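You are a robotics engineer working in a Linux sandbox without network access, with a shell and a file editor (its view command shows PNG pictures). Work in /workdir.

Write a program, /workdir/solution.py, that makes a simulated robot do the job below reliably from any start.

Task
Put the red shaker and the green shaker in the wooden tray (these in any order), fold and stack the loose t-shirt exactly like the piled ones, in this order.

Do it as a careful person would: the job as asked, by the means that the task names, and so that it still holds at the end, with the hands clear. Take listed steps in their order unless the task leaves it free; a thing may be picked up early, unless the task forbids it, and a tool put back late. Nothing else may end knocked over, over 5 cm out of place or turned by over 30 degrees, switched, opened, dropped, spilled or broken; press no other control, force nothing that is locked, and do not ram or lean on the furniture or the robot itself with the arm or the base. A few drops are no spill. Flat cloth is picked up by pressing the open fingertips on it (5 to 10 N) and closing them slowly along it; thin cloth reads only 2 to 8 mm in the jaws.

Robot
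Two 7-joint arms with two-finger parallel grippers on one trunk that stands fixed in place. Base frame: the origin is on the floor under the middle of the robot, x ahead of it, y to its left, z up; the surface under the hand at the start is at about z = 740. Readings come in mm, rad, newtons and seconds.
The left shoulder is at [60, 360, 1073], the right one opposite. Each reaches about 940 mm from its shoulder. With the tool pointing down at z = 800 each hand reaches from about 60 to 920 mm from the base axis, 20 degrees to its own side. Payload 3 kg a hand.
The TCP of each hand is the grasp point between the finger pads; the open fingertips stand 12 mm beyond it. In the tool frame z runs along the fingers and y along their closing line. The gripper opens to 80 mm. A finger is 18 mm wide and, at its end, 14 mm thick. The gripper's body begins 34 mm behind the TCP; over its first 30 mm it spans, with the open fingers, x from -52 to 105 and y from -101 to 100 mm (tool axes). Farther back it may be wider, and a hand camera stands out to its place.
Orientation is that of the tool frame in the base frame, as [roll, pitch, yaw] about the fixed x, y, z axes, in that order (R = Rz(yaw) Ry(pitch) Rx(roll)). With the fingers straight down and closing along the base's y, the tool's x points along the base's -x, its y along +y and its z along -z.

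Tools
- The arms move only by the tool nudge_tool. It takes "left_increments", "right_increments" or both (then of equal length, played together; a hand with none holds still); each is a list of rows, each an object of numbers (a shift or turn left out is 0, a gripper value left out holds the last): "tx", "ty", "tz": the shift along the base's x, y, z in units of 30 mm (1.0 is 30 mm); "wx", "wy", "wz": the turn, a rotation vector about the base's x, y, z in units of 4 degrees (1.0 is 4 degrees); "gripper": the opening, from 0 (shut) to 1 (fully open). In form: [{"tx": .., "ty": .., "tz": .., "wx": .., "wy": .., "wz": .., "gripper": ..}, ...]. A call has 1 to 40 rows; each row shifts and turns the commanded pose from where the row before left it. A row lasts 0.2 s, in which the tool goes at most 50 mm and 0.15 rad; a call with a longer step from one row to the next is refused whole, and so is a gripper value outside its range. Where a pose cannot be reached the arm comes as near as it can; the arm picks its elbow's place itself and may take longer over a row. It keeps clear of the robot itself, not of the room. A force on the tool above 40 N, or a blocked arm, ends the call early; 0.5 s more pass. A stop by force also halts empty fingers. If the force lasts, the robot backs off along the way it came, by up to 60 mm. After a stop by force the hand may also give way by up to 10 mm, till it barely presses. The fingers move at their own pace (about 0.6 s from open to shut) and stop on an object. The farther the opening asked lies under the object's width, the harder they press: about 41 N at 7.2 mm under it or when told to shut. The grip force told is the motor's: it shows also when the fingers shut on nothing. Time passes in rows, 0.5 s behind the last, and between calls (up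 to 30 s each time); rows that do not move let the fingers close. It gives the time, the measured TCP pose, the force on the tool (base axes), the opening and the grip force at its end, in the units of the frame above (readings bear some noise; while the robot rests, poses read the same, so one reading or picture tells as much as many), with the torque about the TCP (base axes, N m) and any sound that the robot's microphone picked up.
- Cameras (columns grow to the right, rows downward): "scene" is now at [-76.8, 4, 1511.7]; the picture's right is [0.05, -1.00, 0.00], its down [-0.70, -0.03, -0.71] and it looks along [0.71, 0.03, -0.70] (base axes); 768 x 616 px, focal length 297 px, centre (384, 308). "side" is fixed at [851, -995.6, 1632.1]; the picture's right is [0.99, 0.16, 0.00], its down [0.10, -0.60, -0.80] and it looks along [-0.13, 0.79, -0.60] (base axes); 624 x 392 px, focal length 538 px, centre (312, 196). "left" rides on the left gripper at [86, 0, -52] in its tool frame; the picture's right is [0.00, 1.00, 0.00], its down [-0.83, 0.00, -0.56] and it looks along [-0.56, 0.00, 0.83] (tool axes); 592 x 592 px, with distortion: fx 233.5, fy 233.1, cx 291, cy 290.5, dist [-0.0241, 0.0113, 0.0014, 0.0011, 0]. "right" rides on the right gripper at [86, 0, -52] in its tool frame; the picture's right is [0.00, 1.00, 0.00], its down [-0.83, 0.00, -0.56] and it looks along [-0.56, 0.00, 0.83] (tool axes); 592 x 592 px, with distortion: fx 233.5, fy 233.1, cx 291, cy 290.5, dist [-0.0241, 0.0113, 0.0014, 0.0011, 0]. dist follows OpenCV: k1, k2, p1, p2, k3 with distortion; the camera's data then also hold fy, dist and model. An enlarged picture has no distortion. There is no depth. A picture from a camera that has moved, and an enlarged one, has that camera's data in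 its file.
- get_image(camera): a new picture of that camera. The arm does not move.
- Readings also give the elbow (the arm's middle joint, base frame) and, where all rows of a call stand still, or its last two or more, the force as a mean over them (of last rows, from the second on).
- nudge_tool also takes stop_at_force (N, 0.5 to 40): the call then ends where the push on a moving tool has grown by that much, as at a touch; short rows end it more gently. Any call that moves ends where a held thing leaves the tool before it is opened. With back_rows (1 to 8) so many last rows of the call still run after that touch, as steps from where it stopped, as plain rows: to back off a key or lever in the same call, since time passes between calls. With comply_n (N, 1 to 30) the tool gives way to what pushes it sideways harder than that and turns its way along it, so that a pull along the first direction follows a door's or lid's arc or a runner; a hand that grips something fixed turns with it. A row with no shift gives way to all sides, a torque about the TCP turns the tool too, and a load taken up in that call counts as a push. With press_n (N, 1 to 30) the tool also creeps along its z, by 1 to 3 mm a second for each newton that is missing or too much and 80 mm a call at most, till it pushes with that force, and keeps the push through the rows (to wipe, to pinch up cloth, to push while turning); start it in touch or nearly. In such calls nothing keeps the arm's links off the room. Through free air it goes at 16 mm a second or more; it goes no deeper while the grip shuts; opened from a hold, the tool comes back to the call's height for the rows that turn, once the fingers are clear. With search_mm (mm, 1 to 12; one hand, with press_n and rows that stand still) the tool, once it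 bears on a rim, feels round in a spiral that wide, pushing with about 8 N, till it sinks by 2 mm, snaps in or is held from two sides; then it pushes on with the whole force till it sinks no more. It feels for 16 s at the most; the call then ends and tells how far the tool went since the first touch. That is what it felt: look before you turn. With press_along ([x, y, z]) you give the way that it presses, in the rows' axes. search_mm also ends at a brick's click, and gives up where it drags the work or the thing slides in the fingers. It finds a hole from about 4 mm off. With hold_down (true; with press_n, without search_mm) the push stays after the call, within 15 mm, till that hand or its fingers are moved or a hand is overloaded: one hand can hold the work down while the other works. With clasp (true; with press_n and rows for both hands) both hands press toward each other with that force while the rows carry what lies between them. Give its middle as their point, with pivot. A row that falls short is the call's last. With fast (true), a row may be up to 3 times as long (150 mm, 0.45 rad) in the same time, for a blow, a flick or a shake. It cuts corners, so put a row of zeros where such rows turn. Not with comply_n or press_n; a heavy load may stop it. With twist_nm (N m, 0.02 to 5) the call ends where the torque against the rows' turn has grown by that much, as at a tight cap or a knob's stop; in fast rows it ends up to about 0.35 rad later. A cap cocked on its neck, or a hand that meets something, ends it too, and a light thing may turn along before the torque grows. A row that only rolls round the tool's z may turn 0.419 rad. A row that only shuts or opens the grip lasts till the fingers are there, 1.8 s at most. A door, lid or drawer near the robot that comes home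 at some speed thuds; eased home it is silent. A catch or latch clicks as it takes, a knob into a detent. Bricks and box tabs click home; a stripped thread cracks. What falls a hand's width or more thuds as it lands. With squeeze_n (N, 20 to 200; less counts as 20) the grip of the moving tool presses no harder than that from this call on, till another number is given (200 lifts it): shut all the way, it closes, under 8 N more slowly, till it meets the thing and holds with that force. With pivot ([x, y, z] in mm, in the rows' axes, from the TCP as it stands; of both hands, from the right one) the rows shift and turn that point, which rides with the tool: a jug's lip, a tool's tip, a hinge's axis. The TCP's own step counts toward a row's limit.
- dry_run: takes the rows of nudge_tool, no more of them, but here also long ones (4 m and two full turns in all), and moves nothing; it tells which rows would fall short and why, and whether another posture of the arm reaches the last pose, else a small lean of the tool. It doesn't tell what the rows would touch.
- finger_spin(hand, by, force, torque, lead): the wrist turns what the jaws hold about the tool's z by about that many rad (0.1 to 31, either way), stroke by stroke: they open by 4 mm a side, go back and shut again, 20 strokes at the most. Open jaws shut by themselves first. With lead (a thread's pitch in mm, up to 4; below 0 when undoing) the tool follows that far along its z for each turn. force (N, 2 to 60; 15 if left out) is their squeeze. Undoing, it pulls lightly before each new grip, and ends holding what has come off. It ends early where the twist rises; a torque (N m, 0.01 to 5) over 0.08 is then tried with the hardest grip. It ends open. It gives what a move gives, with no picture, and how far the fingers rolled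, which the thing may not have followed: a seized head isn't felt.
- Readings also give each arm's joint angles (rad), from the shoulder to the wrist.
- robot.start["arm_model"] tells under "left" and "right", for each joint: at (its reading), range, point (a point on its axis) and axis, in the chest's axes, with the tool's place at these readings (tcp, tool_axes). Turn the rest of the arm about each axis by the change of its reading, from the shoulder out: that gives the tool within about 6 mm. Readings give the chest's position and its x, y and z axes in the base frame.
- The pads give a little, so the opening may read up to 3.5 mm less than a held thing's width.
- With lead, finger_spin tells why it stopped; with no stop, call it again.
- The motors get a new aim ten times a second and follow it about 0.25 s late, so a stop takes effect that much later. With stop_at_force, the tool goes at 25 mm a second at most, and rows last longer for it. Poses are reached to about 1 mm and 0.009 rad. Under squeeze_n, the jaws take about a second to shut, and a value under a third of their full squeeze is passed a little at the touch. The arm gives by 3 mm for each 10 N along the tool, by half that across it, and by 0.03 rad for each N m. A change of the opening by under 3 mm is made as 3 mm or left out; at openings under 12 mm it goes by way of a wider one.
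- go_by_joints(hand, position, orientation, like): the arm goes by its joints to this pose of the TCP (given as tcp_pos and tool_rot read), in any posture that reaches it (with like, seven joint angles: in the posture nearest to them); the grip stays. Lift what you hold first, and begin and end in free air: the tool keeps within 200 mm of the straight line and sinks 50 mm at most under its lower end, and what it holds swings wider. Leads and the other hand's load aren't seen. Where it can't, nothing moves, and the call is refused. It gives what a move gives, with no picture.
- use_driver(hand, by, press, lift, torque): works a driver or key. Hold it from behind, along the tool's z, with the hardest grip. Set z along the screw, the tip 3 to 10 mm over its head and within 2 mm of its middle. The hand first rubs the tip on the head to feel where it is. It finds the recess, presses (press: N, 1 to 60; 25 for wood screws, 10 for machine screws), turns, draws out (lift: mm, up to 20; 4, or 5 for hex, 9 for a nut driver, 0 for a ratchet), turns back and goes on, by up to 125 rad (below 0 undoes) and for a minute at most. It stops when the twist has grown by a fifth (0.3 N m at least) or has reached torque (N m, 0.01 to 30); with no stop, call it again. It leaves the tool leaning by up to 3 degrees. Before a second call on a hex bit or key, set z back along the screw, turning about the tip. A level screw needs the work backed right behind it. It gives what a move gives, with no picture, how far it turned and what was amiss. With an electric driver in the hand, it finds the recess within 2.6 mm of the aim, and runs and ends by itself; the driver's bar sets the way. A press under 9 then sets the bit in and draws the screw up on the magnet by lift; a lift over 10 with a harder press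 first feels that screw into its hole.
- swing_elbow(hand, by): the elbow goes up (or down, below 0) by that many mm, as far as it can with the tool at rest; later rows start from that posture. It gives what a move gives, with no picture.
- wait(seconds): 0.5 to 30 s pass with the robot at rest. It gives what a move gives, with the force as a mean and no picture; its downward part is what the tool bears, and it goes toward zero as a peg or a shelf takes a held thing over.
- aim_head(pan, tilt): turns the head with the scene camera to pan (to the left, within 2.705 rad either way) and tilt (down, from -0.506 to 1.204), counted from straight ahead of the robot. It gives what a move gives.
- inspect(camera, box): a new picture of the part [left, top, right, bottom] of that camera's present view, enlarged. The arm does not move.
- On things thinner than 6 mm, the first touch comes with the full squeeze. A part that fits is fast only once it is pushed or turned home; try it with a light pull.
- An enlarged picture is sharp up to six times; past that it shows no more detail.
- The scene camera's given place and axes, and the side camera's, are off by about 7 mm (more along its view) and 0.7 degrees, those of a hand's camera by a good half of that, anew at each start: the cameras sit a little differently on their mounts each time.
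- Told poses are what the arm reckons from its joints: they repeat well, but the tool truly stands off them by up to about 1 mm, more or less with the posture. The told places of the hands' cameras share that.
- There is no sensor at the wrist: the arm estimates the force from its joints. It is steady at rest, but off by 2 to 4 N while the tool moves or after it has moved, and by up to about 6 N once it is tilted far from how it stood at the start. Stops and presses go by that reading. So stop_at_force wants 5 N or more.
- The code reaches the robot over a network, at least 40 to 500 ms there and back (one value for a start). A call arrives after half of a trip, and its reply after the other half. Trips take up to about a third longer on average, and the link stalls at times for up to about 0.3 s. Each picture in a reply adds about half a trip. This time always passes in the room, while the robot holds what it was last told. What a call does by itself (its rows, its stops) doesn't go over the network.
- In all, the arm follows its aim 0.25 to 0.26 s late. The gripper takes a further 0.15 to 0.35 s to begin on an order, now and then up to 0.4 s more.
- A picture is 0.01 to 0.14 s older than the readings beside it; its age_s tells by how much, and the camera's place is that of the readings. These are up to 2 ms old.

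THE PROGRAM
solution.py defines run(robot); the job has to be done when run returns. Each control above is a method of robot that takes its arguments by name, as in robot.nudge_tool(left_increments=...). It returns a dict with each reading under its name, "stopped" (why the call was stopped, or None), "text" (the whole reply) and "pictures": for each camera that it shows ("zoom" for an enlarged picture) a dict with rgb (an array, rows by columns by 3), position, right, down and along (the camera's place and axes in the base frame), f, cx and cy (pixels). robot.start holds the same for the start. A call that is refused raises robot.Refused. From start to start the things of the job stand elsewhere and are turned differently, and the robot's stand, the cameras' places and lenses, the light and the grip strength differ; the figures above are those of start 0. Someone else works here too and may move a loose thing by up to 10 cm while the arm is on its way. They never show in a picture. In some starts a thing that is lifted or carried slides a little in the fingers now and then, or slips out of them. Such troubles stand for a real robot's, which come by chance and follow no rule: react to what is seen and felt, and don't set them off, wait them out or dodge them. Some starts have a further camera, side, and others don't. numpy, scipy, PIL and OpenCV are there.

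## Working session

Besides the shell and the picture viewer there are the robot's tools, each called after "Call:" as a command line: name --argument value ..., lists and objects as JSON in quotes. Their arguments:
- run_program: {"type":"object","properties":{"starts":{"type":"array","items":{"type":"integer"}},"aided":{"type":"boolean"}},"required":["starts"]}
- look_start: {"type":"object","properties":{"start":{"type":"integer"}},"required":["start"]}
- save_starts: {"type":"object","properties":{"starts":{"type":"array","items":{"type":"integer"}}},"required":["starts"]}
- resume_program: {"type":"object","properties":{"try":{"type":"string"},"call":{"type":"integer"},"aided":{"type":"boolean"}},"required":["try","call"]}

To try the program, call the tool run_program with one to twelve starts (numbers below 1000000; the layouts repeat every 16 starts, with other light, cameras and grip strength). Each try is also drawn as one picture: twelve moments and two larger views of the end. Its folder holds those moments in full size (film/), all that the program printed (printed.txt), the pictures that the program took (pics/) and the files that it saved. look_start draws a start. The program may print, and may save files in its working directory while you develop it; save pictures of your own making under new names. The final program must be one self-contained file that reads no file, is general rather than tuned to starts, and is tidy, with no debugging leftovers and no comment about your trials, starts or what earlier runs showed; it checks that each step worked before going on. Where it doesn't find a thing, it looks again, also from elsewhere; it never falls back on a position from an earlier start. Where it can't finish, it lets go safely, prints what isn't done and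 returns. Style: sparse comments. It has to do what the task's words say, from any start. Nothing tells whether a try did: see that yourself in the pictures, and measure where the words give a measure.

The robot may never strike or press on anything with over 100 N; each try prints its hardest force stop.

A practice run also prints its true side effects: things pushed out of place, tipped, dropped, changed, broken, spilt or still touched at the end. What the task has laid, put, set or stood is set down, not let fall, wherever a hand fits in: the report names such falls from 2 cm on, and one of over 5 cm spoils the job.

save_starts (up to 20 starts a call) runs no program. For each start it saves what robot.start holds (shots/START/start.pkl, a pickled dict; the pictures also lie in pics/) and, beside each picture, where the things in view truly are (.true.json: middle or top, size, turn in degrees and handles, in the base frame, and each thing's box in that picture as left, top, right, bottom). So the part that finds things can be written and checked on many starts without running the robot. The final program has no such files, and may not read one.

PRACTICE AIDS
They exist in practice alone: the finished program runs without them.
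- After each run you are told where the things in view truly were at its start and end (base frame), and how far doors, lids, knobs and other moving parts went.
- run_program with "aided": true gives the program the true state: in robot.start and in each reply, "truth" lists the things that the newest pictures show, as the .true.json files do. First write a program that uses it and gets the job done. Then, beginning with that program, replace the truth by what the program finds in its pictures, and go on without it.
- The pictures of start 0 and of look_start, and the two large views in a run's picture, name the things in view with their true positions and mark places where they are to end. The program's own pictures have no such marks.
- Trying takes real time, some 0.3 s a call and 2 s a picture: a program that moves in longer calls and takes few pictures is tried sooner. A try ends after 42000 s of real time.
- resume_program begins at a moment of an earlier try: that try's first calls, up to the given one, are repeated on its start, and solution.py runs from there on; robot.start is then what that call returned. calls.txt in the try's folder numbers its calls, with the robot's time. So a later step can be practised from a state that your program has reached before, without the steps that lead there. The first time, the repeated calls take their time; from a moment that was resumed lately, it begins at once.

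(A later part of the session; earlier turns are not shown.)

```bash
cd /workdir && cat src/c_bench.py
```

```text
# ---------------------------------------------------------------- the work place

TABLE_THICKNESS, SILL_ROOM = 25.0, 65.0


class Bench:
    """The table and what is on it, as the robot has seen and felt it."""

    def __init__(self, robot):
        self.arms = Arms(robot)
        CLOCK[0] = self.arms  # DEV
        self.table = 740.0
        self.touch = {}
        self.middle = self.front = self.back = self.clear = None

    def parked(self, hand):
        return pose((330.0, 600.0 * SIDE[hand]), self.table + 380)

    def park(self):
        arms = self.arms
        if any(np.abs(arms.aim[h] - self.parked(h)).max() > 0.01 for h in HANDS):
            low = [h for h in HANDS if arms.aim[h][2] < self.table + 170]
            rise = [{h: shifted(arms.aim[h], z=self.table + 170 - arms.aim[h][2]) for h in low}] if low else []
            arms.play(*rise, {h: self.parked(h) for h in HANDS})
        for hand in HANDS:
            elbow_aside = -0.9 < arms.state[hand + '_joint angles'][2] < -0.05
            if not (elbow_aside and arms.arrived(hand, self.parked(hand), 25)):
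                arms.travel(hand, self.parked(hand), splay=0.35)

    def overview(self, left=520):
        """An enlarged head-camera picture of the working part of the table."""
        corners = [[*(self.middle + [dx, dy]), self.table] for dx in (-230, 400) for dy in (-400, left)]
        return self.arms.picture('scene', self.head_view.box_round(corners))

    def garments(self, picture):
        """The pile, which shows a print and is compact, and the loose shirt."""
        cloth = [b for b in picture.blobs(picture.colour('yellow'), self.table + 35, 100)
                 if 18000 < b.area < 250000 and b.share_around(picture.colour('grey')) > 0.4]
        printed = [b for b in cloth if b.solidity > 0.75 and b.share_inside(picture.colour('print')) > 0.03]
        pile = max(printed, key=lambda b: b.solidity, default=None)
        loose = max((b for b in cloth if b is not pile), key=lambda b: b.area, default=None)
        return pile, loose

    def survey(self):
        """Turns the head to the work, calibrates the cameras, maps the free table and feels its height."""
        arms = self.arms
        self.park()
        for pan in (None, 0.0, 0.5, -0.5):
            if pan is not None:
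                arms.note(arms.robot.aim_head(pan=pan, tilt=0.8))
            pile, loose = self.garments(arms.picture('scene', [150, 150, 618, 470]))
            if pile and loose:
                break
        else:
            raise Trouble('the pile and the loose t-shirt were not found')
        self.middle = (pile.centre + loose.centre) / 2
        arms.note(arms.robot.aim_head(pan=angle_of(self.middle + 100), tilt=0.8))
        self.head_view = arms.picture('scene')
        views = [('scene', self.overview())]
        for dx, dy, z, yaw, lean_x, lean_y in ((-90, 250, 250, 0, 0, 0), (-110, 230, 270, -0.7, -0.35, 0),
                                               (-30, 240, 210, -1.4, 0, 0.35), (30, 260, 260, -2.8, 0.3, 0)):
            arms.play({h: pose(self.middle + [dx, dy * SIDE[h]], self.table + z, yaw * SIDE[h],
                               (lean_x, lean_y * SIDE[h])) for h in HANDS}, {'rows': 1})
            views += [(h, arms.picture(h)) for h in HANDS]
        arms.mounts = calibrate(views, Grid(self.middle - [320, 620], self.middle + [480, 780], 2.0), self.table)
        for name, picture in views:
            picture.origin, picture.axes = picture.corrected(arms.mounts.get(name, np.zeros(6)))
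        self.views = views
        self.find_edges(views[0][1])
        self.map_table(views[0][1])

    def find_edges(self, picture):
        """The table's near edge, and how far the hands may go towards the wall and its sill."""
        grid = Grid(self.middle - [330, 100], self.middle + [620, 350], 2.0)
        x = grid.xy[:, 0, 0]
        floor = grid.sample(picture, picture.colour('brown'), self.table).mean(1) > 0.5
        foot = x[floor & (x < self.middle[0])].max(initial=x[0])
        self.front = foot + (foot - picture.origin[0]) * TABLE_THICKNESS / (picture.origin[2] - self.table)
        light = cv2.GaussianBlur(grid.sample(picture, picture.light, self.table), (0, 0), 1.5)
        step = np.median(np.gradient(light, axis=0), 1)
        step = np.abs(step - ndimage.median_filter(step, 21)) * (x > self.front + 480) * (x < self.front + 680)
        self.back = x[np.argmax(step > 0.6 * step.max())] - SILL_ROOM
        log('front', self.front, 'back', self.back)  # DEV

    def map_table(self, picture):
        """How far each place of the table lies from things and edges."""
        grid = self.grid = Grid(self.middle - [330, 520], self.middle + [520, 800], 3.0)
        grey = grid.sample(picture, picture.colour('grey'), self.table) > 0.5
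        light = cv2.GaussianBlur(grid.sample(picture, picture.light, self.table), (0, 0), 1.2)
        smooth = np.hypot(*np.gradient(light)) < 0.045
        labels, _ = ndimage.label(ndimage.binary_opening(grey & smooth, iterations=4))
        near = np.linalg.norm(grid.xy - self.middle, axis=-1) < 200
        bare = labels == np.bincount(labels[near & (labels > 0)]).argmax()
        specks, _ = ndimage.label(~bare)
        bare |= np.bincount(specks.ravel())[specks] < 80
        self.bare = bare
        self.clear = ndimage.distance_transform_edt(bare) * grid.cell
        cv2.imwrite('bare.png', bare[::-1, ::-1].astype(np.uint8) * 255)  # DEV

    def free_spot(self, hands, wanted):
        """A bare place near the wanted one that these hands reach."""
        xy = self.grid.xy
        beyond = np.max([np.linalg.norm(xy - self.arms.shoulder[h][:2], axis=-1) for h in hands], 0) - 750
        score = np.minimum(self.clear, 95) - 0.1 * np.linalg.norm(xy - wanted, axis=-1) - 2 * np.maximum(beyond, 0)
        return xy[np.unravel_index(score.argmax(), score.shape)]

    def feel_table(self, hand):
        """The told height at which this hand's open fingertips just touch the table."""
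        arms = self.arms
        xy = self.free_spot([hand], self.middle + [-60, 100 * SIDE[hand]])
        level = self.table + FINGERTIP
        arms.play({hand: pose(xy, level + 150), OTHER[hand]: self.parked(OTHER[hand]), 'grip': {hand: 30}},
                  {hand: pose(xy, level + 14)}, {'rows': 1})
        if arms.play({hand: pose(xy, level - 20), 'speed': 12}, stop_at_force=8):
            self.touch[hand] = arms.aim[hand][2]
        arms.play({hand: pose(xy, level + 150)})

    def leant(self, hand, p, most=0.4, slack=10.0):
        """The pose, leant away from the shoulder as far as the reach asks for."""
        outward = heading(self.arms.bearing(hand, p))
        for lean in np.arange(0, most + 0.01, 0.025):
            q = np.append(p[:4], p[4:] + lean * outward)
            if self.arms.slack(hand, q) >= slack:
                break
        return q


class ShakerStep:
    def __init__(self, bench):
        self.bench, self.arms = bench, bench.arms
        self.tray = None

    def look(self):
        """Where the shakers are, from the head or else from above with either hand."""
        bench, arms = self.bench, self.arms
        bench.park()
        eggs, tray = {}, None
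        for camera, spot in (('scene', None), ('right', (60, -120)), ('left', (60, 200)), ('right', (120, -260))):
            if spot is None:
                picture = bench.overview()
                bench.map_table(picture)
            else:
                above = bench.leant(camera, pose(bench.middle + spot, bench.table + 300))
                arms.play({camera: above, OTHER[camera]: bench.parked(OTHER[camera]), 'grip': {camera: FULL_OPENING}})
                picture = arms.picture(camera)
            tray = tray or find_tray(picture, bench.table)
            for colour in ('red', 'green'):
                blob = find_egg(picture, colour, bench.table)
                if blob is not None and colour not in eggs:
                    eggs[colour] = blob.centre
            if tray and len(eggs) == 2:
                break
        self.tray = tray or self.tray
        if self.tray is None:
            raise Trouble('the tray was not found')
        return eggs

    def run(self):
        """Gives the shakers that are not in the tray at the end."""
        for attempt in range(11):
            eggs = self.look()
            inside = [c for c, xy in eggs.items() if self.tray.room(xy) > -8]
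            outside = sorted(set(eggs) - set(inside), key=lambda c: np.linalg.norm(eggs[c] - self.tray.centre))
            log('eggs', eggs, 'tray', self.tray.centre, self.tray.angle, 'inside', inside)  # DEV
            if not outside or attempt == 10:
                return [c for c in ('red', 'green') if c not in inside]
            self.move(outside[0], eggs[outside[0]], inside[0] if inside else None, eggs)

    def move(self, colour, xy, inside, eggs):
        bench, arms = self.bench, self.arms
        filler = min(HANDS, key=lambda h: np.linalg.norm(self.tray.centre - arms.shoulder[h][:2]))
        grasp = pose(xy, bench.table + EGG_RADIUS)
        direct = arms.slack(filler, grasp) > -25 or arms.slack(filler, grasp) > arms.slack(OTHER[filler], grasp)
        hand = filler if direct else OTHER[filler]
        other = eggs[inside] if inside else None
        releases = egg_releases(bench, filler, self.tray, other)
        if not releases:
            raise Trouble('the tray is out of reach')
        if not self.pick(hand, colour, xy, releases[0][3] if direct else 0.0):
            return
        if direct:
            for release in self.aim_at_tray(hand, releases[0], inside, other)[:6]:
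                if not self.holding(hand) or self.set_down(hand, release):
                    return
        for _ in range(3):
            if self.holding(hand):
                spot = bench.free_spot(HANDS, (xy + self.tray.centre) / 2)
                yaw = arms.yaw_near(hand, spot, 0.0, 0.0)
                if self.set_down(hand, pose(spot, bench.table + EGG_RADIUS + EGG_GRIP_ABOVE + 1, yaw)):
                    return
                xy = bench.middle - [100, 0]

    def holding(self, hand):
        return 30 < self.arms.opening(hand) < 58

    def pick(self, hand, colour, xy, yaw):
        bench, arms = self.bench, self.arms
        above = bench.leant(hand, pose(xy, bench.table + 150))
        arms.play({hand: above, OTHER[hand]: bench.parked(OTHER[hand]), 'grip': {hand: FULL_OPENING}})
        grasp = None
        for _ in range(5):
            blob = find_egg(arms.picture(hand), colour, bench.table, xy)
            if blob is None:
                return False
            seen, axis = fit_egg(blob)
            settled = grasp is not None and np.linalg.norm(seen - xy) < 8 and abs(wrap(axis - yaw, math.pi)) < 0.3
            xy, yaw = seen, arms.yaw_near(hand, seen, axis, yaw)
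            grasp = bench.leant(hand, pose(xy, bench.table + EGG_RADIUS + EGG_GRIP_ABOVE, yaw))
            if xy[0] + rotation(grasp).apply(HAND_HULL)[:, 0].max() > bench.back:
                yaw = grasp[3] = arms.yaw_near(hand, seen, axis, 0.0)
            grasp[:3] = np.append(xy, blob.z) - EGG_GRIP_ABOVE * rotation(grasp).apply([0, 0, 1])
            grasp[2] = max(grasp[2], bench.table + 15 + 46 * abs(rotation(grasp).apply([0, 1, 0])[2]))
            log('egg', colour, xy, axis, grasp)  # DEV
            if settled:
                break
            arms.play({hand: shifted(grasp, z=95)})
        arms.play({hand: shifted(grasp, z=45), 'grip': {hand: 64}}, {hand: grasp, 'speed': 70})
        if not arms.arrived(hand, grasp, 8):
            return False
        arms.play({'grip': {hand: 0}}, {'rows': 2}, squeeze_n=25)
        log('gripped', arms.opening(hand), arms.state[hand + '_finger_force'])  # DEV
        if not self.holding(hand):
            arms.play({'grip': {hand: 64}})
            return False
        arms.play({hand: shifted(grasp, z=30), 'speed': 80}, {hand: shifted(grasp, z=85), 'speed': 150})
        return self.holding(hand)

    def aim_at_tray(self, hand, release, inside, other):
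        """Carries the shaker to the tray and looks again where there is room in it."""
        bench, arms = self.bench, self.arms
        outward = arms.bearing(hand, release)
        camera_up = abs(release[3] - outward) > 1.8
        view = pose(self.tray.centre - (135 if camera_up else 60) * heading(outward), bench.table + 135,
                    outward - camera_up * SIDE[hand] * 3.0, camera_up * 0.5 * heading(outward))
        arms.play({hand: bench.leant(hand, view), 'speed': 200})
        if not self.holding(hand):
            return []
        picture = arms.picture(hand)
        tray = find_tray(picture, bench.table, self.tray.centre)
        if tray is None or np.abs(tray.half - self.tray.half).max() > 5:
            log('tray not seen well from the hand')  # DEV
            arms.play({hand: shifted(arms.aim[hand], (-120, 0), 30), 'speed': 200})
            tray = find_tray(arms.picture(hand), bench.table, self.tray.centre)
        if tray is not None and np.abs(tray.half - self.tray.half).max() < 5:
            self.tray = tray
        blob = inside and find_egg(picture, inside, bench.table + TRAY_WALL, self.tray.centre)
        log('tray', self.tray.centre, self.tray.angle, self.tray.half, 'other', blob.centre if blob else other)  # DEV
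        return egg_releases(bench, hand, self.tray, blob.centre if blob else other)

    def set_down(self, hand, release):
        """Opens the fingers only where the shaker is down; gives whether it let go."""
        arms = self.arms
        over = shifted(release, z=self.bench.table + 95 - release[2])
        way = [{hand: over, 'speed': 200}, {hand: shifted(release, z=42), 'speed': 80}]
        if not arms.feasible(*way, {hand: release}):
            return False
        if not arms.play(*way) and self.holding(hand):
            arms.play({hand: release}, stop_at_force=7)
        log('release', release, 'at', arms.aim[hand] - release, arms.force(hand), arms.opening(hand))  # DEV
        down = arms.arrived(hand, release, 9)
        if down:
            arms.play({'grip': {hand: arms.opening(hand) + 9}}, {'rows': 2}, squeeze_n=200)
        arms.play({hand: shifted(arms.aim[hand], z=45), 'speed': 70}, {hand: over})
        return down
```

```bash
cd /workdir && cat src/d_shape.py src/b_shakers.py
```

```text
# ---------------------------------------------------------------- the shirt's shape

# One half of the flat shirt: along its axis from the hem, and sideways.
HEM, ARMPIT, CUFF, SLEEVE, SHOULDER, NECK = (0, 155), (240, 157), (228, 191), (305, 254), (380, 142), (432, 53)
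HALF_PATTERN = np.array([HEM, ARMPIT, CUFF, SLEEVE, SHOULDER, NECK, (420, 22)], float)
PATTERN = np.vstack([HALF_PATTERN, HALF_PATTERN[::-1] * [1, -1]])
PRINT_MIDDLE, COLLAR_RISE = (260.0, 0.0), 12.0
STEP = 5.0


def resampled(polygon, step=STEP):
    """Evenly spaced points round a polygon, and their outward normals."""
    closed = np.vstack([polygon, polygon[:1]])
    along = np.append(0, np.cumsum(np.linalg.norm(np.diff(closed, axis=0), axis=1)))
    points = np.column_stack([np.interp(np.arange(0, along[-1], step), along, c) for c in closed.T])
    if cv2.contourArea(points.astype(np.float32), oriented=True) < 0:
        points = points[::-1]
    tangents = np.roll(points, -2, 0) - np.roll(points, 2, 0)
    return points, tangents[:, ::-1] * [1, -1] / np.maximum(np.linalg.norm(tangents, axis=1, keepdims=True), 1e-6)


def tidied(mask):
    return ndimage.binary_closing(ndimage.binary_opening(mask, iterations=2), iterations=3)


class Silhouette:
    """The largest patch of a mask of cloth, and where the print shows in it."""

    def __init__(self, grid, mask, printed):
        labels, count = ndimage.label(mask)
        if not count or np.bincount(labels[mask]).max() * grid.cell ** 2 < 4000:
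            raise Trouble('the loose t-shirt is not in sight')
        mask = ndimage.binary_fill_holes(labels == np.bincount(labels[mask]).argmax())
        printed = grid.xy[ndimage.binary_opening(printed & mask)]
        self.grid, self.mask, self.printed = grid, mask, printed if len(printed) > 30 else printed[:0]
        contour = max(cv2.findContours(mask.astype(np.uint8), cv2.RETR_EXTERNAL, cv2.CHAIN_APPROX_NONE)[0], key=len)
        outline = ndimage.gaussian_filter1d(grid.place(contour[:, 0, ::-1]), 1.2, axis=0, mode='wrap')
        self.points, self.normals = resampled(outline)
        self.points += self.normals * grid.cell / 2
        self.tree = spatial.cKDTree(np.hstack([self.points, 22 * self.normals]))
        self.area = mask.sum() * grid.cell ** 2
        self.centre = grid.xy[mask].mean(0)

    def tips(self):
        """The corners and lobes of the outline, each with the way that it points."""
        span = 7
        chords = self.points - (np.roll(self.points, span, 0) + np.roll(self.points, -span, 0)) / 2
        bulge = np.sum(chords * self.normals, 1)
        peaks = (bulge > 8) & (bulge == ndimage.maximum_filter1d(bulge, 11, mode='wrap'))
        return [(self.points[k], unit(chords[k])) for k in np.flatnonzero(peaks)]


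def shoulder_line(sideways):
    return np.interp(abs(sideways), [NECK[1], SHOULDER[1]], [NECK[0], SHOULDER[0]])


def folded_half(hem, shoulder):
    """Half the outline once the side is folded in, so far from the axis at the hem and at the shoulder."""
    return np.array([(0, hem), (shoulder_line(shoulder), shoulder), *HALF_PATTERN[-2:]], float)


def joined(left_half, right_half):
    return np.vstack([left_half, right_half[::-1] * [1, -1]])


class Fit:
    """A flat outline, or its part round a point, laid where its edges run along the silhouette's."""

    def __init__(self, shape, origin, angle, outline=PATTERN, part=None):
        self.shape, self.origin, self.angle = shape, np.array(origin, float), angle
        self.points, self.normals = resampled(outline)
        tolerances = (16, 14, 12, 10, 8, 7, 6)
        if part is not None:
            near = np.linalg.norm(self.points - part, axis=1) < 135
            self.points, self.normals, tolerances = self.points[near], self.normals[near], (32, 26, 20, *tolerances)
        for tolerance in tolerances:
            points, normals, gaps, weights = self.agreement(tolerance)
            middle = weights @ points / max(weights.sum(), 1e-9)
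            arms = (points - middle) / 150
            slopes = np.column_stack([normals, arms[:, 0] * normals[:, 1] - arms[:, 1] * normals[:, 0]])
            move = np.linalg.solve(slopes.T * weights @ slopes + 0.5 * np.eye(3), slopes.T @ (weights * gaps))
            self.origin = placed(self.origin - middle, middle + move[:2], move[2] / 150)
            self.angle += move[2] / 150
        self.matched = self.agreement(12)[3]
        outline = outline.astype(np.float32)
        self.beyond = np.array([-cv2.pointPolygonTest(outline, (float(a), float(b)), True)
                                for a, b in self.local(shape.points)])
        self.score = STEP * (self.matched.sum() - np.clip((self.beyond - 12) / 50, 0, 1).sum())
        if len(shape.printed):
            self.score += 150 - 2.5 * min(np.linalg.norm(shape.printed.mean(0) - self.place(PRINT_MIDDLE)), 100)

    def place(self, local):
        return placed(local, self.origin, self.angle)

    def local(self, points):
        return relative(points, self.origin, self.angle)

    def agreement(self, tolerance):
        points, normals = self.place(self.points), placed(self.normals, np.zeros(2), self.angle)
        unlike, nearest = self.shape.tree.query(np.hstack([points, 22 * normals]))
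        gaps = np.sum((self.shape.points[nearest] - points) * normals, 1)
        return points, normals, gaps, np.exp(-0.5 * (unlike / (tolerance + 2)) ** 4)

    def seen(self, local, radius):
        """The share of the outline round this point that shows in the silhouette."""
        return self.matched[np.linalg.norm(self.points - local, axis=1) < radius].mean()

    def edge(self, axis, sign, low, high):
        """Where the silhouette ends along (0) or across (1) the pattern, between two places on the other axis."""
        points, normals = self.local(self.shape.points), placed(self.shape.normals, np.zeros(2), -self.angle)
        chosen = (normals[:, axis] * sign > 0.5) & (points[:, 1 - axis] > low) & (points[:, 1 - axis] < high)
        return np.median(points[chosen, axis]) if chosen.any() else math.nan

    def site(self, local, radius=50):
        """Where a point near the outline lies, going by the edges next to it."""
        _, normals, gaps, weights = self.agreement(16)
        weights = weights * (np.linalg.norm(self.points - local, axis=1) < radius)
        return self.place(local) + np.linalg.solve(normals.T * weights @ normals + 0.7 * np.eye(2),
                                                   normals.T @ (weights * gaps))


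def fit_pattern(shape, cell=12.0):
    """Lets pairs of like edges vote for where the pattern lies, and refines the best places."""
    points, normals = resampled(PATTERN)
    grid = Grid(shape.centre - 900, shape.centre + 900, cell)
    places = []
    for angle in np.radians(np.arange(0, 360, 6)):
        i, j = np.nonzero(shape.normals @ placed(normals, np.zeros(2), angle).T > 0.97)
        origins = shape.points[i] - placed(points[j], np.zeros(2), angle)
        votes = np.zeros(grid.shape)
        np.add.at(votes, tuple(np.clip(np.round(grid.index(origins)).astype(int), 0, grid.shape[0] - 1).T), 1)
        votes = ndimage.gaussian_filter(votes, 0.8)
        peaks = np.argwhere((votes == ndimage.maximum_filter(votes, 5)) & (votes > 0.6 * votes.max()))
        places += [(votes[tuple(k)], grid.place(k), angle) for k in peaks]
    places.sort(key=lambda p: -p[0])
    return max((Fit(shape, origin, angle) for _, origin, angle in places[:70]), key=lambda f: f.score)


class Pile:
    """The folded shirts as a box: its middle, the way that the collars point, half sizes and height."""

    def __init__(self, blobs, table):
        self.table = table
        prints = [np.argwhere(b.picture.colour('red') & (b.filled() > 0))[:, ::-1] for b in blobs]
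        if min(map(len, prints)) < 10:
            raise Trouble('the print of the piled shirts was not seen')

        def marks(height):
            return np.array([b.picture.on_level(p, table + height).mean(0) for b, p in zip(blobs, prints)])

        self.height = min(np.arange(10.0, 100.0), key=lambda height: marks(height).var(0).sum())
        middle, mark = blobs[-1].centre, marks(self.height).mean(0)
        v = optimize.least_squares(lambda v: np.concatenate([b.misfit(self.corners(v[:2], v[2], v[3:])) for b in blobs]),
                                   [*middle, angle_of(middle - mark), 100.0, 90.0], loss='soft_l1', f_scale=2).x
        self.centre, self.angle, self.half = v[:2], v[2], v[3:]
        self.mark = relative(mark, self.centre, self.angle)

    def corners(self, centre, angle, half):
        rim = np.sign(COMPASS + 1e-6) * (half - 14) + 14 * COMPASS
        rims = [np.column_stack([rim, np.full(len(rim), z)]) for z in (8, self.height - 6)]
        collar = [(half[0] + COLLAR_RISE, k * NECK[1], self.height - 6) for k in (-1, 1)]
        return placed(np.vstack([*rims, collar]), centre, angle, self.table)

    def outline(self):
        return self.corners(self.centre, self.angle, self.half)[:, :2]

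    def follow(self, blob, least=5.0):
        """Takes over the place of a patch that has the pile's outline, if it has been moved."""
        if blob is not None:
            v, misfit = blob.fit(lambda v: self.corners(v[:2], v[2], self.half), [*blob.centre, self.angle])
            log('follow', v, misfit)  # DEV
            if misfit < 4 and (np.linalg.norm(v[:2] - self.centre) > least or abs(v[2] - self.angle) > least / 120):
                self.centre, self.angle = v[:2], v[2]

# ---------------------------------------------------------------- shakers

EGG_RADIUS, EGG_HALF_LENGTH, EGG_GRIP_ABOVE = 21.0, 27.5, 4.0
TRAY_HEIGHT, TRAY_WALL = 35.0, 5.0
BALL = np.array([[math.cos(a), math.sin(a) * math.cos(b), math.sin(a) * math.sin(b)]
                 for a in np.linspace(0, math.pi, 17) for b in np.linspace(0, 2 * math.pi, 24, endpoint=False)])


def find_egg(picture, colour, table, near=None):
    """The patch of that colour which has a shaker's size and does not lie on cloth."""
    best, best_cost = None, 1.0
    yellow = picture.colour('yellow')
    for blob in picture.blobs(picture.colour(colour), table + EGG_RADIUS):
        slant = -unit(np.append(blob.centre, blob.z) - picture.origin)[2]
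        size = blob.area * slant / (math.pi * EGG_RADIUS * (EGG_RADIUS + EGG_HALF_LENGTH) / 2)
        if not (0.3 < size < 1.6 and blob.whole and slant > 0.4) or blob.share_around(yellow) > 0.5:
            continue
        on_table = blob.share_around(picture.colour('grey') | picture.colour('brown') | yellow)
        cost = abs(math.log(size)) * 0.6 + 2 * (1 - blob.solidity) + (1 - on_table)
        if near is not None:
            cost += max(0.0, np.linalg.norm(blob.centre - near) - 130) / 200
        if cost < best_cost:
            best, best_cost = blob, cost
    return best


def fit_egg(blob):
    """The middle of a lying egg's thickest part and the direction of its long axis."""
    def model(v):
        points = BALL * [EGG_HALF_LENGTH, EGG_RADIUS, EGG_RADIUS] * v[3]
        points[:, 0] += v[4] * (np.abs(points[:, 0]) / EGG_HALF_LENGTH - 1)
        return placed(points, v[:2], v[2], blob.z)

    v, _ = min((blob.fit(model, [*blob.centre, a, 1.0, 0.0]) for a in (0.0, 1.05, 2.1)), key=lambda r: r[1])
    return v[:2] - 0.5 * np.clip(v[4], -4, 4) * heading(v[2]), v[2]


class Tray:
    def __init__(self, blob, table):
        corner = 14.0
        arcs = np.array([heading(a) for a in np.linspace(0.01, 2 * math.pi + 0.01, 32, endpoint=False)])

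        def model(v):
            rings = [np.sign(arcs) * (v[3:5] - corner - inset) + corner * arcs for inset in (0.0, 4.0)]
            points = [np.column_stack([r, np.full(len(r), z)]) for r, z in zip(rings, (TRAY_HEIGHT, 0.0))]
            return placed(np.vstack(points), v[:2], v[2], table)

        centre, sides, degrees = cv2.minAreaRect(blob.outline.astype(np.float32))
        v, self.misfit = blob.fit(model, [*centre, math.radians(degrees), sides[0] / 2, sides[1] / 2])
        self.centre, self.angle, self.half = v[:2], v[2], v[3:5]
        if self.half[0] < self.half[1]:
            self.angle, self.half = self.angle + math.pi / 2, self.half[::-1]

    def room(self, points):
        """How far points lie inside the walls."""
        return (self.half - TRAY_WALL - np.abs(relative(points, self.centre, self.angle))).min(-1)


def find_tray(picture, table, near=None):
    grey, brown = picture.colour('grey'), picture.colour('brown')
    mask = brown | picture.colour('red') | picture.colour('green')
    mask = cv2.morphologyEx(mask.astype(np.uint8), cv2.MORPH_CLOSE, np.ones((5, 5), np.uint8))
    trays = []
    for blob in picture.blobs(mask, table + TRAY_HEIGHT, least=100):
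        if not (9000 < blob.area < 36000 and blob.solidity > 0.8 and blob.whole):
            continue
        if near is not None and np.linalg.norm(blob.centre - near) > 220:
            continue
        if blob.share_inside(brown) > 0.45 and blob.share_around(grey) > 0.55:
            trays.append(Tray(blob, table))
    trays = [t for t in trays if t.misfit < 5 and t.half[1] > 35]
    return min(trays, key=lambda t: t.misfit, default=None)


def egg_releases(bench, hand, tray, other):
    """Poses for setting an egg down in the tray, those first that leave it and the fingers most room."""
    arms = bench.arms
    ring = np.array([heading(a) for a in np.linspace(0, 2 * math.pi, 16, endpoint=False)])
    fingers = [(u, s * v) for u in (-13, 0, 13) for v in (24, 41) for s in (-1, 1)]
    footprint = np.vstack([ring * [EGG_HALF_LENGTH, EGG_RADIUS], 9 * ring[::4], fingers])
    grid = np.stack(np.meshgrid(np.arange(-48, 49, 3.0), np.arange(-30, 31, 3.0)), -1).reshape(-1, 2)
    offsets = placed(grid, np.zeros(2), tray.angle)
    outward = arms.bearing(hand, tray.centre)
    farther = offsets @ heading(outward)
    options = []
    for way in outward + np.radians(np.arange(-90, 91, 7.5)):
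        points = tray.centre + offsets[:, None] + placed(footprint, np.zeros(2), way)
        room = tray.room(points).min(1)
        if other is None:
            score = np.minimum(room, 5) + 0.12 * np.abs(grid[:, 0]) + 0.06 * farther
        else:
            apart = np.linalg.norm(points - other, axis=-1).min(1) - EGG_RADIUS - 3
            score = np.minimum(np.minimum(room, 6), 0.5 * apart + 2) + 0.02 * (room + apart)
        for degrees, camera_up in ((0, False), (8, False), (15, False), (20, True), (25, True), (30, True), (35, True)):
            if degrees and abs(way - outward) > 1.1 or camera_up and SIDE[hand] * (outward - way) > 0.14:
                continue
            lean = math.radians(degrees)
            resting = TRAY_WALL + math.hypot(EGG_RADIUS * math.cos(lean), EGG_HALF_LENGTH * math.sin(lean))
            p = pose(tray.centre - EGG_GRIP_ABOVE * math.sin(lean) * heading(way), 0.0,
                     way - camera_up * SIDE[hand] * math.pi, lean * heading(way))
            hull = rotation(p).apply(HAND_HULL)
            p[2] = bench.table + max(resting + 2 + EGG_GRIP_ABOVE * math.cos(lean), TRAY_HEIGHT + 3 - hull[:, 2].min())
            possible = (arms.slack(hand, p) - farther > 4) & (p[0] + offsets[:, 0] + hull[:, 0].max() < bench.back)
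            value = np.where(possible, score - 3 * lean - 0.5 * abs(way - outward), -np.inf)
            if value.max() > -12:
                options.append((value.max(), shifted(p, offsets[value.argmax()])))
    return [p for _, p in sorted(options, key=lambda o: -o[0])]
```

```bash
cd /workdir && cat src/z_dev.py dev/xlib.py dev/e9.py dev/r2.py dev/state.py dev/mkresume.py dev/mock.py dev/mockr.py
```

```text
np.set_printoptions(precision=2, suppress=True, linewidth=200)  # DEV
LOG = []  # DEV
CLOCK = [None, time.time(), 0]  # DEV
def log(*a):  # DEV
    t = CLOCK[0].state['t'] if CLOCK[0] else 0  # DEV
    with open('log.txt', 'a') as f: print('[%.1f|%d]' % (t, time.time() - CLOCK[1]), *a, file=f)  # DEV
def keep(arms, data, camera):  # DEV
    CLOCK[2] += 1  # DEV
    name = 'p%02d' % CLOCK[2]  # DEV
    cv2.imwrite(name + '.jpg', data['rgb'][..., ::-1], [cv2.IMWRITE_JPEG_QUALITY, 90])  # DEV
    pickle.dump((data, {k: v for k, v in arms.state.items() if k not in ('pictures', 'text', 'arm_model')}, camera, arms.mounts.get(camera)), open(name + '.pkl', 'wb'))  # DEV
    log(name, camera, truth_shirt(arms))  # DEV
def truth_shirt(arms):  # DEV
    for t in arms.state.get('truth') or []:  # DEV
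        if t['name'] == 'yellow t-shirt': return {k: (np.array(v).astype(int).tolist() if k != 'lies_open' else v) for k, v in t.items() if k in ('own_corners', 'neck', 'lies_open', 'top_z')}  # DEV
V = {}  # DEV
def hs(arms, *hands):  # DEV
    return ' '.join('%s%s o%.1f f%.0f F%s' % (h[0], np.round(arms.state[h + '_tcp_pos']), arms.opening(h), arms.state[h + '_finger_force'], arms.force(h)) for h in hands)  # DEV
def snap(b, side=False):  # DEV
    a = b.arms  # DEV
    a.picture('scene', b.head_view.box_round([[*(b.middle + [dx, dy]), b.table + dz] for dx in (-230, 250) for dy in (-380, 400) for dz in (0, 330)]))  # DEV
    if side and 'side' in a.robot.start['pictures']: a.picture('side')  # DEV
def show(fit, name):  # DEV
    pickle.dump((name, fit.place(fit.points), fit.matched, fit.shape.points, fit.score), open('p%02d.fit' % CLOCK[2], 'wb'))  # DEV
    log('fit', name, 'score %.0f' % fit.score, 'origin', fit.origin, 'angle %.0f' % math.degrees(fit.angle), 'matched %.2f' % fit.matched.mean(), 'area %.0f' % (fit.shape.area / 1000))  # DEV
def top_view(step, xy, hand=None):  # DEV
    b = step.bench; a = b.arms  # DEV
    hand = hand or min(HANDS, key=lambda h: np.linalg.norm(xy - a.shoulder[h][:2]))  # DEV
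    w = a.bearing(hand, xy); p = pose(xy, b.table + 380, w - SIDE[hand] * 3.0, 0.45 * heading(w)); p[:3] -= rotation(p).apply([86, 0, -52])  # DEV
    a.travel(hand, p); a.play({'grip': {hand: 80}})  # DEV
    a.picture(hand); a.travel(hand, b.parked(hand))  # DEV
STARTS = {486.5: 0, 631.1: 1, 561.1: 2, 508.8: 3, 485.2: 4, 528.0: 5, 455.9: 6, 583.8: 7, 521.6: 8, 497.6: 9, 583.0: 10, 507.4: 11, 594.5: 12, 523.9: 13, 486.1: 14, 622.7: 15}
def which(robot):
    x = robot.start['left_tcp_pos'][0]
    return STARTS[min(STARTS, key=lambda k: abs(k - x))]
def tshirt(arms):
    for t in arms.state.get('truth') or []:
        if t['name'] == 'yellow t-shirt':
            return dict(zip('ABCDN', np.array(t['own_corners'] + [t['neck']], float)))
def prelude(robot, shakers=True):
    b = Bench(robot)
    b.survey()
    for h in HANDS: b.feel_table(h)
    log(b.touch)
    step = ShakerStep(b)
    try: log('left over', step.run())
    except Exception as e: log('shakers failed', repr(e))
    return b, step.tray
import traceback
VARIANTS = {0: {}, 3: dict(low=80, drag=70), 4: dict(opening=20, opening2=26, opening3=30, bite=9), 5: dict(low=150, drag=30, bite=18, opening3=44),
            6: dict(tension=14, apex=35, drag2=40, drag3=25), 15: dict(speed=100, opening=32, opening2=40, edge=26)}
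def finale(step):
    b = step.bench
    b.park(); b.overview(); c = step.cloth.pile.centre
    top_view(step, c, 'right')
    b.arms.picture('scene', b.head_view.box_round([[*(c + 170 * d), b.table + 30] for d in COMPASS]))
    if 'side' in b.arms.robot.start['pictures']:
        p = b.arms.picture('side'); b.arms.picture('side', p.box_round([[*(c + 170 * d), b.table + 30] for d in COMPASS]))
    log([t for t in b.arms.state.get('truth') or [] if 'shirt' in t['name']])
def run(robot):
    step = None
    try:
        b, tray = prelude(robot)
        V.update(rounds=6); V.update(VARIANTS.get(which(robot), {}))
        log('variant', V)
        step = ShirtStep(b, tray)
        step.run()
        log('done')
    except Exception as e:
        log(traceback.format_exc()); print(repr(e))
    if step: finale(step)
import traceback
def pinch2(cloth, poses, opening, thickness, press, rows):
    arms = cloth.arms
    above = lambda height: {h: shifted(p, z=height) for h, p in poses.items()}
    for h, p in poses.items():
        arms.travel(h, shifted(p, (0, 110 * SIDE[h]), 160))
    arms.play({**above(90), 'grip': opening}, above(thickness + 25), {**above(thickness + 1), 'speed': 60})
    log('down', hs(arms, *poses), [arms.measured(h, p[3]) - p for h, p in poses.items()])
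    closing = [{'grip': {h: max(13.0, opening[h] * (1 - k / rows)) if k < rows else 0 for h in poses}} for k in range(1, rows + 1)]
    arms.play({**{h: arms.aim[h] for h in poses}, 'rows': 4}, *closing, {'rows': 1}, press_n=press, **V.get('kw', {}))
    log('shut', hs(arms, *poses), 'dz', [round(arms.aim[h][2] - p[2], 1) for h, p in poses.items()])
    return cloth.holds(poses)
def tilted(cloth, middle, line, span, height, tilt, **more):
    step = {}
    for h in HANDS:
        point = [*(middle + SIDE[h] * span / 2 * heading(line)), height]
        step[h] = cloth.carrying(h, point, line + cloth.twist[h], -SIDE[h] * 0.33 * heading(line) + tilt)
    return {**step, **more}
def run(robot):
    step = resumed(robot)
    cloth, arms, b, pile = step.cloth, step.arms, step.bench, step.cloth.pile
    end = np.array([585., 100.])
    try:
        V.update(kw={})
        origin, angle = np.array([584.56, 15.6]), math.radians(89)
        start, edges, inset = 208, (96, -93), 27
        sites = {'right': placed((start, edges[0] - inset), origin, angle), 'left': placed((start, edges[1] + inset), origin, angle)}
        poses = cloth.pair_poses(sites); log(poses)
        pinch2(cloth, poses, {'left': 54, 'right': 54}, 7, 9, 8)
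        cloth.join()
        tips = {h: cloth.tip(h) for h in HANDS}
        middle, span = (tips['left'] + tips['right']) / 2, math.dist(*tips.values()) + 9
        way, line, zero = heading(angle), cloth.line, np.zeros(2)
        arms.play(tilted(cloth, middle, line, span, 40, zero, speed=100), tilted(cloth, middle + 50 * way, line, span, 140, zero, speed=150), tilted(cloth, middle + 130 * way, line, span, 205, zero, speed=150), {'rows': 1})
        begin = middle + 130 * way
        log('over', hs(arms, *HANDS)); zoom(b, 'side', begin, 150, (0, 300))
        arms.play(tilted(cloth, end, line, span, 22, 0.35 * way, speed=130))
        log('laid', hs(arms, *HANDS)); zoom(b, 'side', end + 100 * way, 150, (0, 100))
        cloth.let_go(-24 * way, 34)
    except Exception as e:
        log(traceback.format_exc()); print(repr(e))
    finale(step, end + [0, 90])
STATE = {'mounts': {'scene': [1.198482, -1.53077, -5.763535, -0.000147, 0.006878, -0.005668], 'right': [1.770309, 0.601081, -3.452133, -0.00413, 0.004496, 0.003313], 'left': [-0.91478, 3.355971, 3.167785, 0.000865, -0.00094, -0.003384]}, 'front': 447.2646450488441, 'back': 979.7450463931268, 'touch': [752.1, 752.6], 'pile': [594.17, -158.1, 0.07684843325713363, 98.52, 89.05, 35.0, -62.80408364047902, 589.548903359482], 'tray': [894.98, -81.82, 0.9874284390862651], 'model': {'left': {'point': [[60.0, 360.0, 0.0]]}, 'right': {'point': [[60.0, -360.0, 0.0]]}}}

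def resumed(robot, cls=None):
    S = STATE
    class R:
        def __getattr__(s, n): return getattr(robot, n)
    r = R(); r.start = {'arm_model': S['model'], 'chest position': [0, 0, 1073.0], **robot.start}
    if 'pictures' not in r.start: r.start['pictures'] = {}
    r.start['pictures'] = {**r.start['pictures'], 'side': None}
    b = Bench(r); b.front, b.back = S['front'], S['back']; b.touch = dict(zip(HANDS, S['touch']))
    b.arms.mounts = {k: np.array(v) for k, v in S['mounts'].items()}
    p = S['pile']; b.middle = np.array([p[0] + 60, p[1] + 190])
    b.head_view = b.arms.picture('scene')
    tray = Tray.__new__(Tray); tray.centre, tray.angle, tray.half = np.array(S['tray'][:2]), S['tray'][2], np.array([74., 54.])
    pile = Pile.__new__(Pile); pile.table, pile.centre, pile.angle, pile.half, pile.height = b.table, np.array(p[:2]), p[2], np.array(p[3:5]), p[5]
    Cloth.measure_pile = lambda s, *a: pile
    Cloth.measure_room = lambda s, *a: (p[6], p[7])
    b.overview = lambda: None
    step = (cls or ShirtStep)(b, tray)
    return step
def zoom(b, camera, xy, r=170, z=(0, 60)):
    pts = [[*(np.array(xy) + r * d), b.table + h] for d in COMPASS for h in z]
    if camera == 'side':
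        if not hasattr(b, 'side_view'): b.side_view = b.arms.picture('side')
        b.arms.picture('side', b.side_view.box_round(pts))
    else: b.arms.picture('scene', b.head_view.box_round(pts))
def finale(step, c=None):
    b = step.bench
    b.park(); c = step.cloth.pile.centre if c is None else c
    zoom(b, 'scene', c); zoom(b, 'side', c); top_view(step, c, 'right')
    log([{k: v for k, v in t.items() if k in ('centre', 'corners', 'top_z', 'size', 'yaw')} for t in b.arms.state.get('truth') or [] if 'shirt' in t['name']])

# mkresume.py RUN_startS > dev/state.py : constants for a resumed experiment
import sys,pickle,re,glob,numpy as np
run=sys.argv[1]; d='/workdir/runs/'+run; k=int(run.split('start')[1])%16
L=open(d+'/log.txt').read()
mounts={}
for f in sorted(glob.glob(d+'/p*.pkl'))[11:]:
    data,st,cam,m=pickle.load(open(f,'rb'))
    if m is not None: mounts[cam]=np.round(m,6).tolist()
    if len(mounts)==3: break
s=pickle.load(open('/workdir/shots/%d/start.pkl'%k,'rb'))
num=r'(-?[\d.]+(?:e-?\d+)?)'
front,back=map(float,re.search('front %s back %s'%(num,num),L).groups())
touch=list(map(float,re.search(r"'left': np.float64\(%s\), 'right': np.float64\(%s\)"%(num,num),L).groups()))
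pile=list(map(float,re.search(r'pile \[ *%s +%s *\] %s \[ *%s +%s *\] %s room %s %s'%((num,)*8),L).groups()))
tray=list(map(float,re.findall(r'tray \[ *%s +%s *\] %s inside'%((num,)*3),L)[-1]))
print('STATE =',dict(mounts=mounts,front=front,back=back,touch=touch,pile=pile,tray=tray,model={h:{'point':[list(map(float,s['arm_model'][h]['point'][0]))]} for h in('left','right')}))
print('''
def resumed(robot, cls=None):
    S = STATE
    class R:
        def __getattr__(s, n): return getattr(robot, n)
    r = R(); r.start = {'arm_model': S['model'], 'chest position': [0, 0, 1073.0], **robot.start}
    if 'pictures' not in r.start: r.start['pictures'] = {}
    r.start['pictures'] = {**r.start['pictures'], 'side': None}
    b = Bench(r); b.front, b.back = S['front'], S['back']; b.touch = dict(zip(HANDS, S['touch']))
    b.arms.mounts = {k: np.array(v) for k, v in S['mounts'].items()}
    p = S['pile']; b.middle = np.array([p[0] + 60, p[1] + 190])
    b.head_view = b.arms.picture('scene')
    tray = Tray.__new__(Tray); tray.centre, tray.angle, tray.half = np.array(S['tray'][:2]), S['tray'][2], np.array([74., 54.])
    pile = Pile.__new__(Pile); pile.table, pile.centre, pile.angle, pile.half, pile.height = b.table, np.array(p[:2]), p[2], np.array(p[3:5]), p[5]
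    Cloth.measure_pile = lambda s, *a: pile
    Cloth.measure_room = lambda s, *a: (p[6], p[7])
    b.overview = lambda: None
    step = (cls or ShirtStep)(b, tray)
    return step
def zoom(b, camera, xy, r=170, z=(0, 60)):
    pts = [[*(np.array(xy) + r * d), b.table + h] for d in COMPASS for h in z]
    if camera == 'side':
        if not hasattr(b, 'side_view'): b.side_view = b.arms.picture('side')
        b.arms.picture('side', b.side_view.box_round(pts))
    else: b.arms.picture('scene', b.head_view.box_round(pts))
def finale(step, c=None):
    b = step.bench
    b.park(); c = step.cloth.pile.centre if c is None else c
    zoom(b, 'scene', c); zoom(b, 'side', c); top_view(step, c, 'right')
    log([{k: v for k, v in t.items() if k in ('centre', 'corners', 'top_z', 'size', 'yaw')} for t in b.arms.state.get('truth') or [] if 'shirt' in t['name']])
''')
import sys,pickle,cv2,numpy as np,math,os
sys.path.insert(0,'/workdir'); sys.path.insert(0,'/workdir/dev')
import solution as S
from truth import layout
from scipy.spatial.transform import Rotation as R
os.makedirs('/workdir/tmp/mock',exist_ok=True); os.chdir('/workdir/tmp/mock')
OFF=[(0,0),(0,0),(0,100),(-50,-150),(-100,-300),(0,100),(0,100),(0,50),(0,100),(0,0),(0,-100),(0,150),(0,0),(-100,-200),(0,100),(-150,-150)]
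class Robot:
    class Refused(Exception): pass
    def __init__(s,k):
        s.start=pickle.load(open('/workdir/shots/%d/start.pkl'%k,'rb')); s.st={a:b for a,b in s.start.items() if a!='pictures'}
        s.T=layout(k); s.off=np.array(OFF[k],float); s.arms=None; s.step=None; s.worst=[]; s.printed=None
        c=np.array(s.T['yellow t-shirt']['centre'][:2]); s.shirt=c+np.array([(86,-103),(0,-115),(-30,-70),(-80,-60),(-106,40),(-50,75),(-30,135),(50,100),(80,50)],float)
        s.lays=0
    def dry_run(s,**k): return {'text':'ok'}
    def go_by_joints(s,hand,position,orientation,like):
        assert len(like)==7; s.st[hand+'_tcp_pos']=position; s.st[hand+'_tool_rot']=orientation; s.st['t']+=3; s.st[hand+'_joint angles']=like
        q=s.arms.measured(hand,0.)
        if s.arms.slack(hand,q)<2: s.worst.append(('travel',hand,q.round(2)))
        return {**s.st,'stopped':None,'text':''}
    def nudge_tool(s,left_increments=None,right_increments=None,**opt):
        n=0; low={}
        for h,rows in (('left',left_increments),('right',right_increments)):
            if rows is None: continue
            n=len(rows); assert 0<n<=40
            p=np.array(s.st[h+'_tcp_pos'],float); r=R.from_euler('xyz',s.st[h+'_tool_rot'])
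            for row in rows:
                d=np.array([row.get(k,0) for k in ('tx','ty','tz')])*30; w=np.radians(np.array([row.get(k,0) for k in ('wx','wy','wz')])*4)
                assert np.isfinite(d).all() and np.linalg.norm(d)<=50 and np.linalg.norm(w)<=0.15,(d,w)
                p=p+d; r=R.from_rotvec(w)*r
                if 'gripper' in row:
                    was=s.st[h+'_opening']; s.st[h+'_opening']=row['gripper']*80 or 3.0
                    if was<10 and row['gripper']>0 and h=='right': s.event='open'
                s.st[h+'_tcp_pos']=p.tolist(); s.st[h+'_tool_rot']=r.as_euler('xyz').tolist()
                if s.arms:
                    q=s.arms.measured(h,0.); sl=s.arms.slack(h,q)
                    if np.linalg.norm(q[:2]-s.arms.shoulder[h][:2])<290: low[h+' near']=(0,q.round())
                    if sl<2 and sl<low.get(h,(9,))[0]: low[h]=(round(sl),q.round(2))
                    if s.step and s.step.cloth.hits(q): low[h+' hits']=(0,q.round(2))
        s.st['t']+=n*0.2+0.7
        if low: S.log('  !!',low); s.worst.append(low)
        return {**s.st,'stopped':None,'text':''}
    def render(s,d):
        p=S.Picture({**d,'rgb':np.zeros(d['shape'],np.uint8)}); im=np.full(d['shape'],(120,80,50),np.uint8)
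        def poly(pts,col,z=None):
            pts=np.asarray(pts,float)
            if z is not None: pts=np.column_stack([pts,np.full(len(pts),z)])
            cv2.fillPoly(im,[p.project(pts).round().astype(np.int32)],col)
        g=np.array([(x,y) for x,y in [(450,y) for y in range(-370,591,40)]+[(1100,y) for y in range(591,-371,-40)]],float)
        poly(g+s.off,(150,150,150),740)
        t=s.T['pile_top']; c=np.array(t['centre'][:2]); a=math.radians(t['yaw']+90)
        box=S.placed([(x*98,y*90,z) for x in(-1,1) for y in(-1,1) for z in (745,770)],c,a)
        cv2.fillPoly(im,[cv2.convexHull(p.project(box).round().astype(np.int32))],(230,190,70))
        poly(S.placed([(-75,-32),(-75,32),(-43,32),(-43,-32)],c,a),(220,60,50),774)
        st=s.step
        if st:
            cl=st.cloth; L,Rr=(cl.tip(h) for h in S.HANDS); hold=[cl.holds([h]) for h in S.HANDS]
            if hold==[True,False]: s.shirt=L+np.array([(30,0),(60,-250),(20,-380),(-60,-300),(-30,0)],float)
            if all(hold):
                z=s.arms.aim['left'][2]-12; P=S.placed(S.one_side_folded(-92),np.array([z-80,Rr[1]-15]),math.pi/2); poly([[Rr[0],q[1],q[0]] for q in P],(230,190,70))
                if s.lays!=2: poly([[Rr[0],Rr[1]+245+dy,z-dz] for dy,dz in((-16,50),(16,50),(16,114),(-16,114))],(220,60,50))
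                return im
        poly(s.shirt,(230,190,70),743)
        return im
    def pic(s,camera,box=None):
        if camera=='scene':
            d=dict(s.start['pictures']['scene']); d['shape']=(616,768,3)
            if box:
                k=min(768/(box[2]-box[0]),616/(box[3]-box[1])); d['f']*=k; d['cx']=(d['cx']-box[0])*k; d['cy']=(d['cy']-box[1])*k
        elif camera=='side': d=dict(s.start['pictures']['side']); d['shape']=(392,624,3)
        else:
            d=dict(s.start['pictures'][camera]); r=R.from_euler('xyz',s.st[camera+'_tool_rot']); d['shape']=(592,592,3)
            d.update(position=np.array(s.st[camera+'_tcp_pos'])+r.apply([86,0,-52]),right=r.apply([0,1,0]),down=r.apply([-0.829,0,-0.559]),along=r.apply([-0.559,0,0.829]))
        d['rgb']=s.render(d); s.st['t']+=0.3
        return {**s.st,'pictures':{camera if box is None else 'zoom':d}}
    def get_image(s,camera): return s.pic(camera)
    def inspect(s,camera,box): return s.pic(camera,box)
class FakeTray: pass
def go(k,variant=None):
    open('log.txt','w').close(); S.CLOCK[2]=0; S.V.clear(); S.V.update(variant or {})
    r=Robot(k); b=S.Bench(r); r.arms=b.arms
    b.middle=(np.array(r.T['pile_top']['centre'][:2])+r.T['yellow t-shirt']['centre'][:2])/2
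    b.head_view=b.arms.picture('scene'); b.front,b.back=450+r.off[0],985+r.off[0]; b.touch=dict.fromkeys(S.HANDS,752.2)
    tray=FakeTray(); tray.centre=np.array(r.T['shaker tray']['top'][:2]); tray.angle=math.radians(r.T['shaker tray']['yaw']); tray.half=np.array([75,55.])
    st=getattr(S,'DevStep',S.ShirtStep)(b,tray); r.step=st; cl=st.cloth
    old=cl.let_go
    def let_go(*a,**kw):
        L,Rr=(cl.tip(h) for h in S.HANDS); who=sys._getframe(1).f_code.co_name; old(*a,**kw); r.lays+=1
        if who=='spread':
            d=np.array([(488,-40),(500,380),(560,455),(600,420),(700,355),(745,320),(735,285),(762,180),(792,95),(692,75),(682,128)],float)
            F=S.placed(np.array([S.HEM,S.ARMPIT,S.CUFF,S.SLEEVE,S.SHOULDER,S.NECK,(420,22),(420,-22),(432,-53),(380,-142),(330,-230)],float)*[1,1]-S.HEM,Rr,math.radians(141))
            r.shirt=S.placed(np.array([S.HEM,S.ARMPIT,S.CUFF,S.SLEEVE,S.SHOULDER,S.NECK,(420,22),(420,-22),(432,-53),(380,-142),(310,-245)],float)*[1,-1]-[0,-155],Rr-[10,15],math.radians(90-53))
        elif who=='lay_from_side' and a[0][0]<0: r.shirt=S.placed(S.folded_pattern(st.width/2),np.array([b.front+20+92,Rr[1]-16]),math.pi/2)
        elif who=='lay_from_side': r.shirt=S.placed(S.folded_pattern(92,-92),np.array([Rr[0]-87,Rr[1]-16]),math.pi/2)
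        elif who=='fold_in_half': r.shirt=S.placed(S.folded_pattern(92,-92,208)-[220,0],(L+Rr)/2,math.pi/2+0.2)
    cl.let_go=let_go
    try: st.run(); res='ok'
    except S.Trouble as e: res=repr(e)
    L=open('log.txt').read()
    print(k,res,'t %.0f'%r.st['t'],r.lays,[w for w in r.worst if 'left hits' not in w][:4])
    return L
if __name__=='__main__':
    ks=[int(a) for a in sys.argv[1:]]
    for k in ks: L=go(k)
    if len(ks)==1: print('\n'.join(l[:170] for l in L.split('\n') if ' None' not in l))
import sys; sys.path.insert(0,'/workdir/dev'); sys.argv=sys.argv[:2]
import mock, solution as S, numpy as np
k=int(sys.argv[1]); open('log.txt','w').close()
r=mock.Robot(k)
for h in S.HANDS: r.st[h+'_tcp_pos']=[330,600*S.SIDE[h],1120]
r.start={**r.st,'pictures':r.start['pictures']}
old=S.ShirtStep.__init__
def init(s,*a): old(s,*a); r.arms=s.arms; r.step=s
S.ShirtStep.__init__=init
S.run(r)
print('\n'.join(l[:230] for l in open('log.txt').read().split('\n') if ' None' not in l))
```

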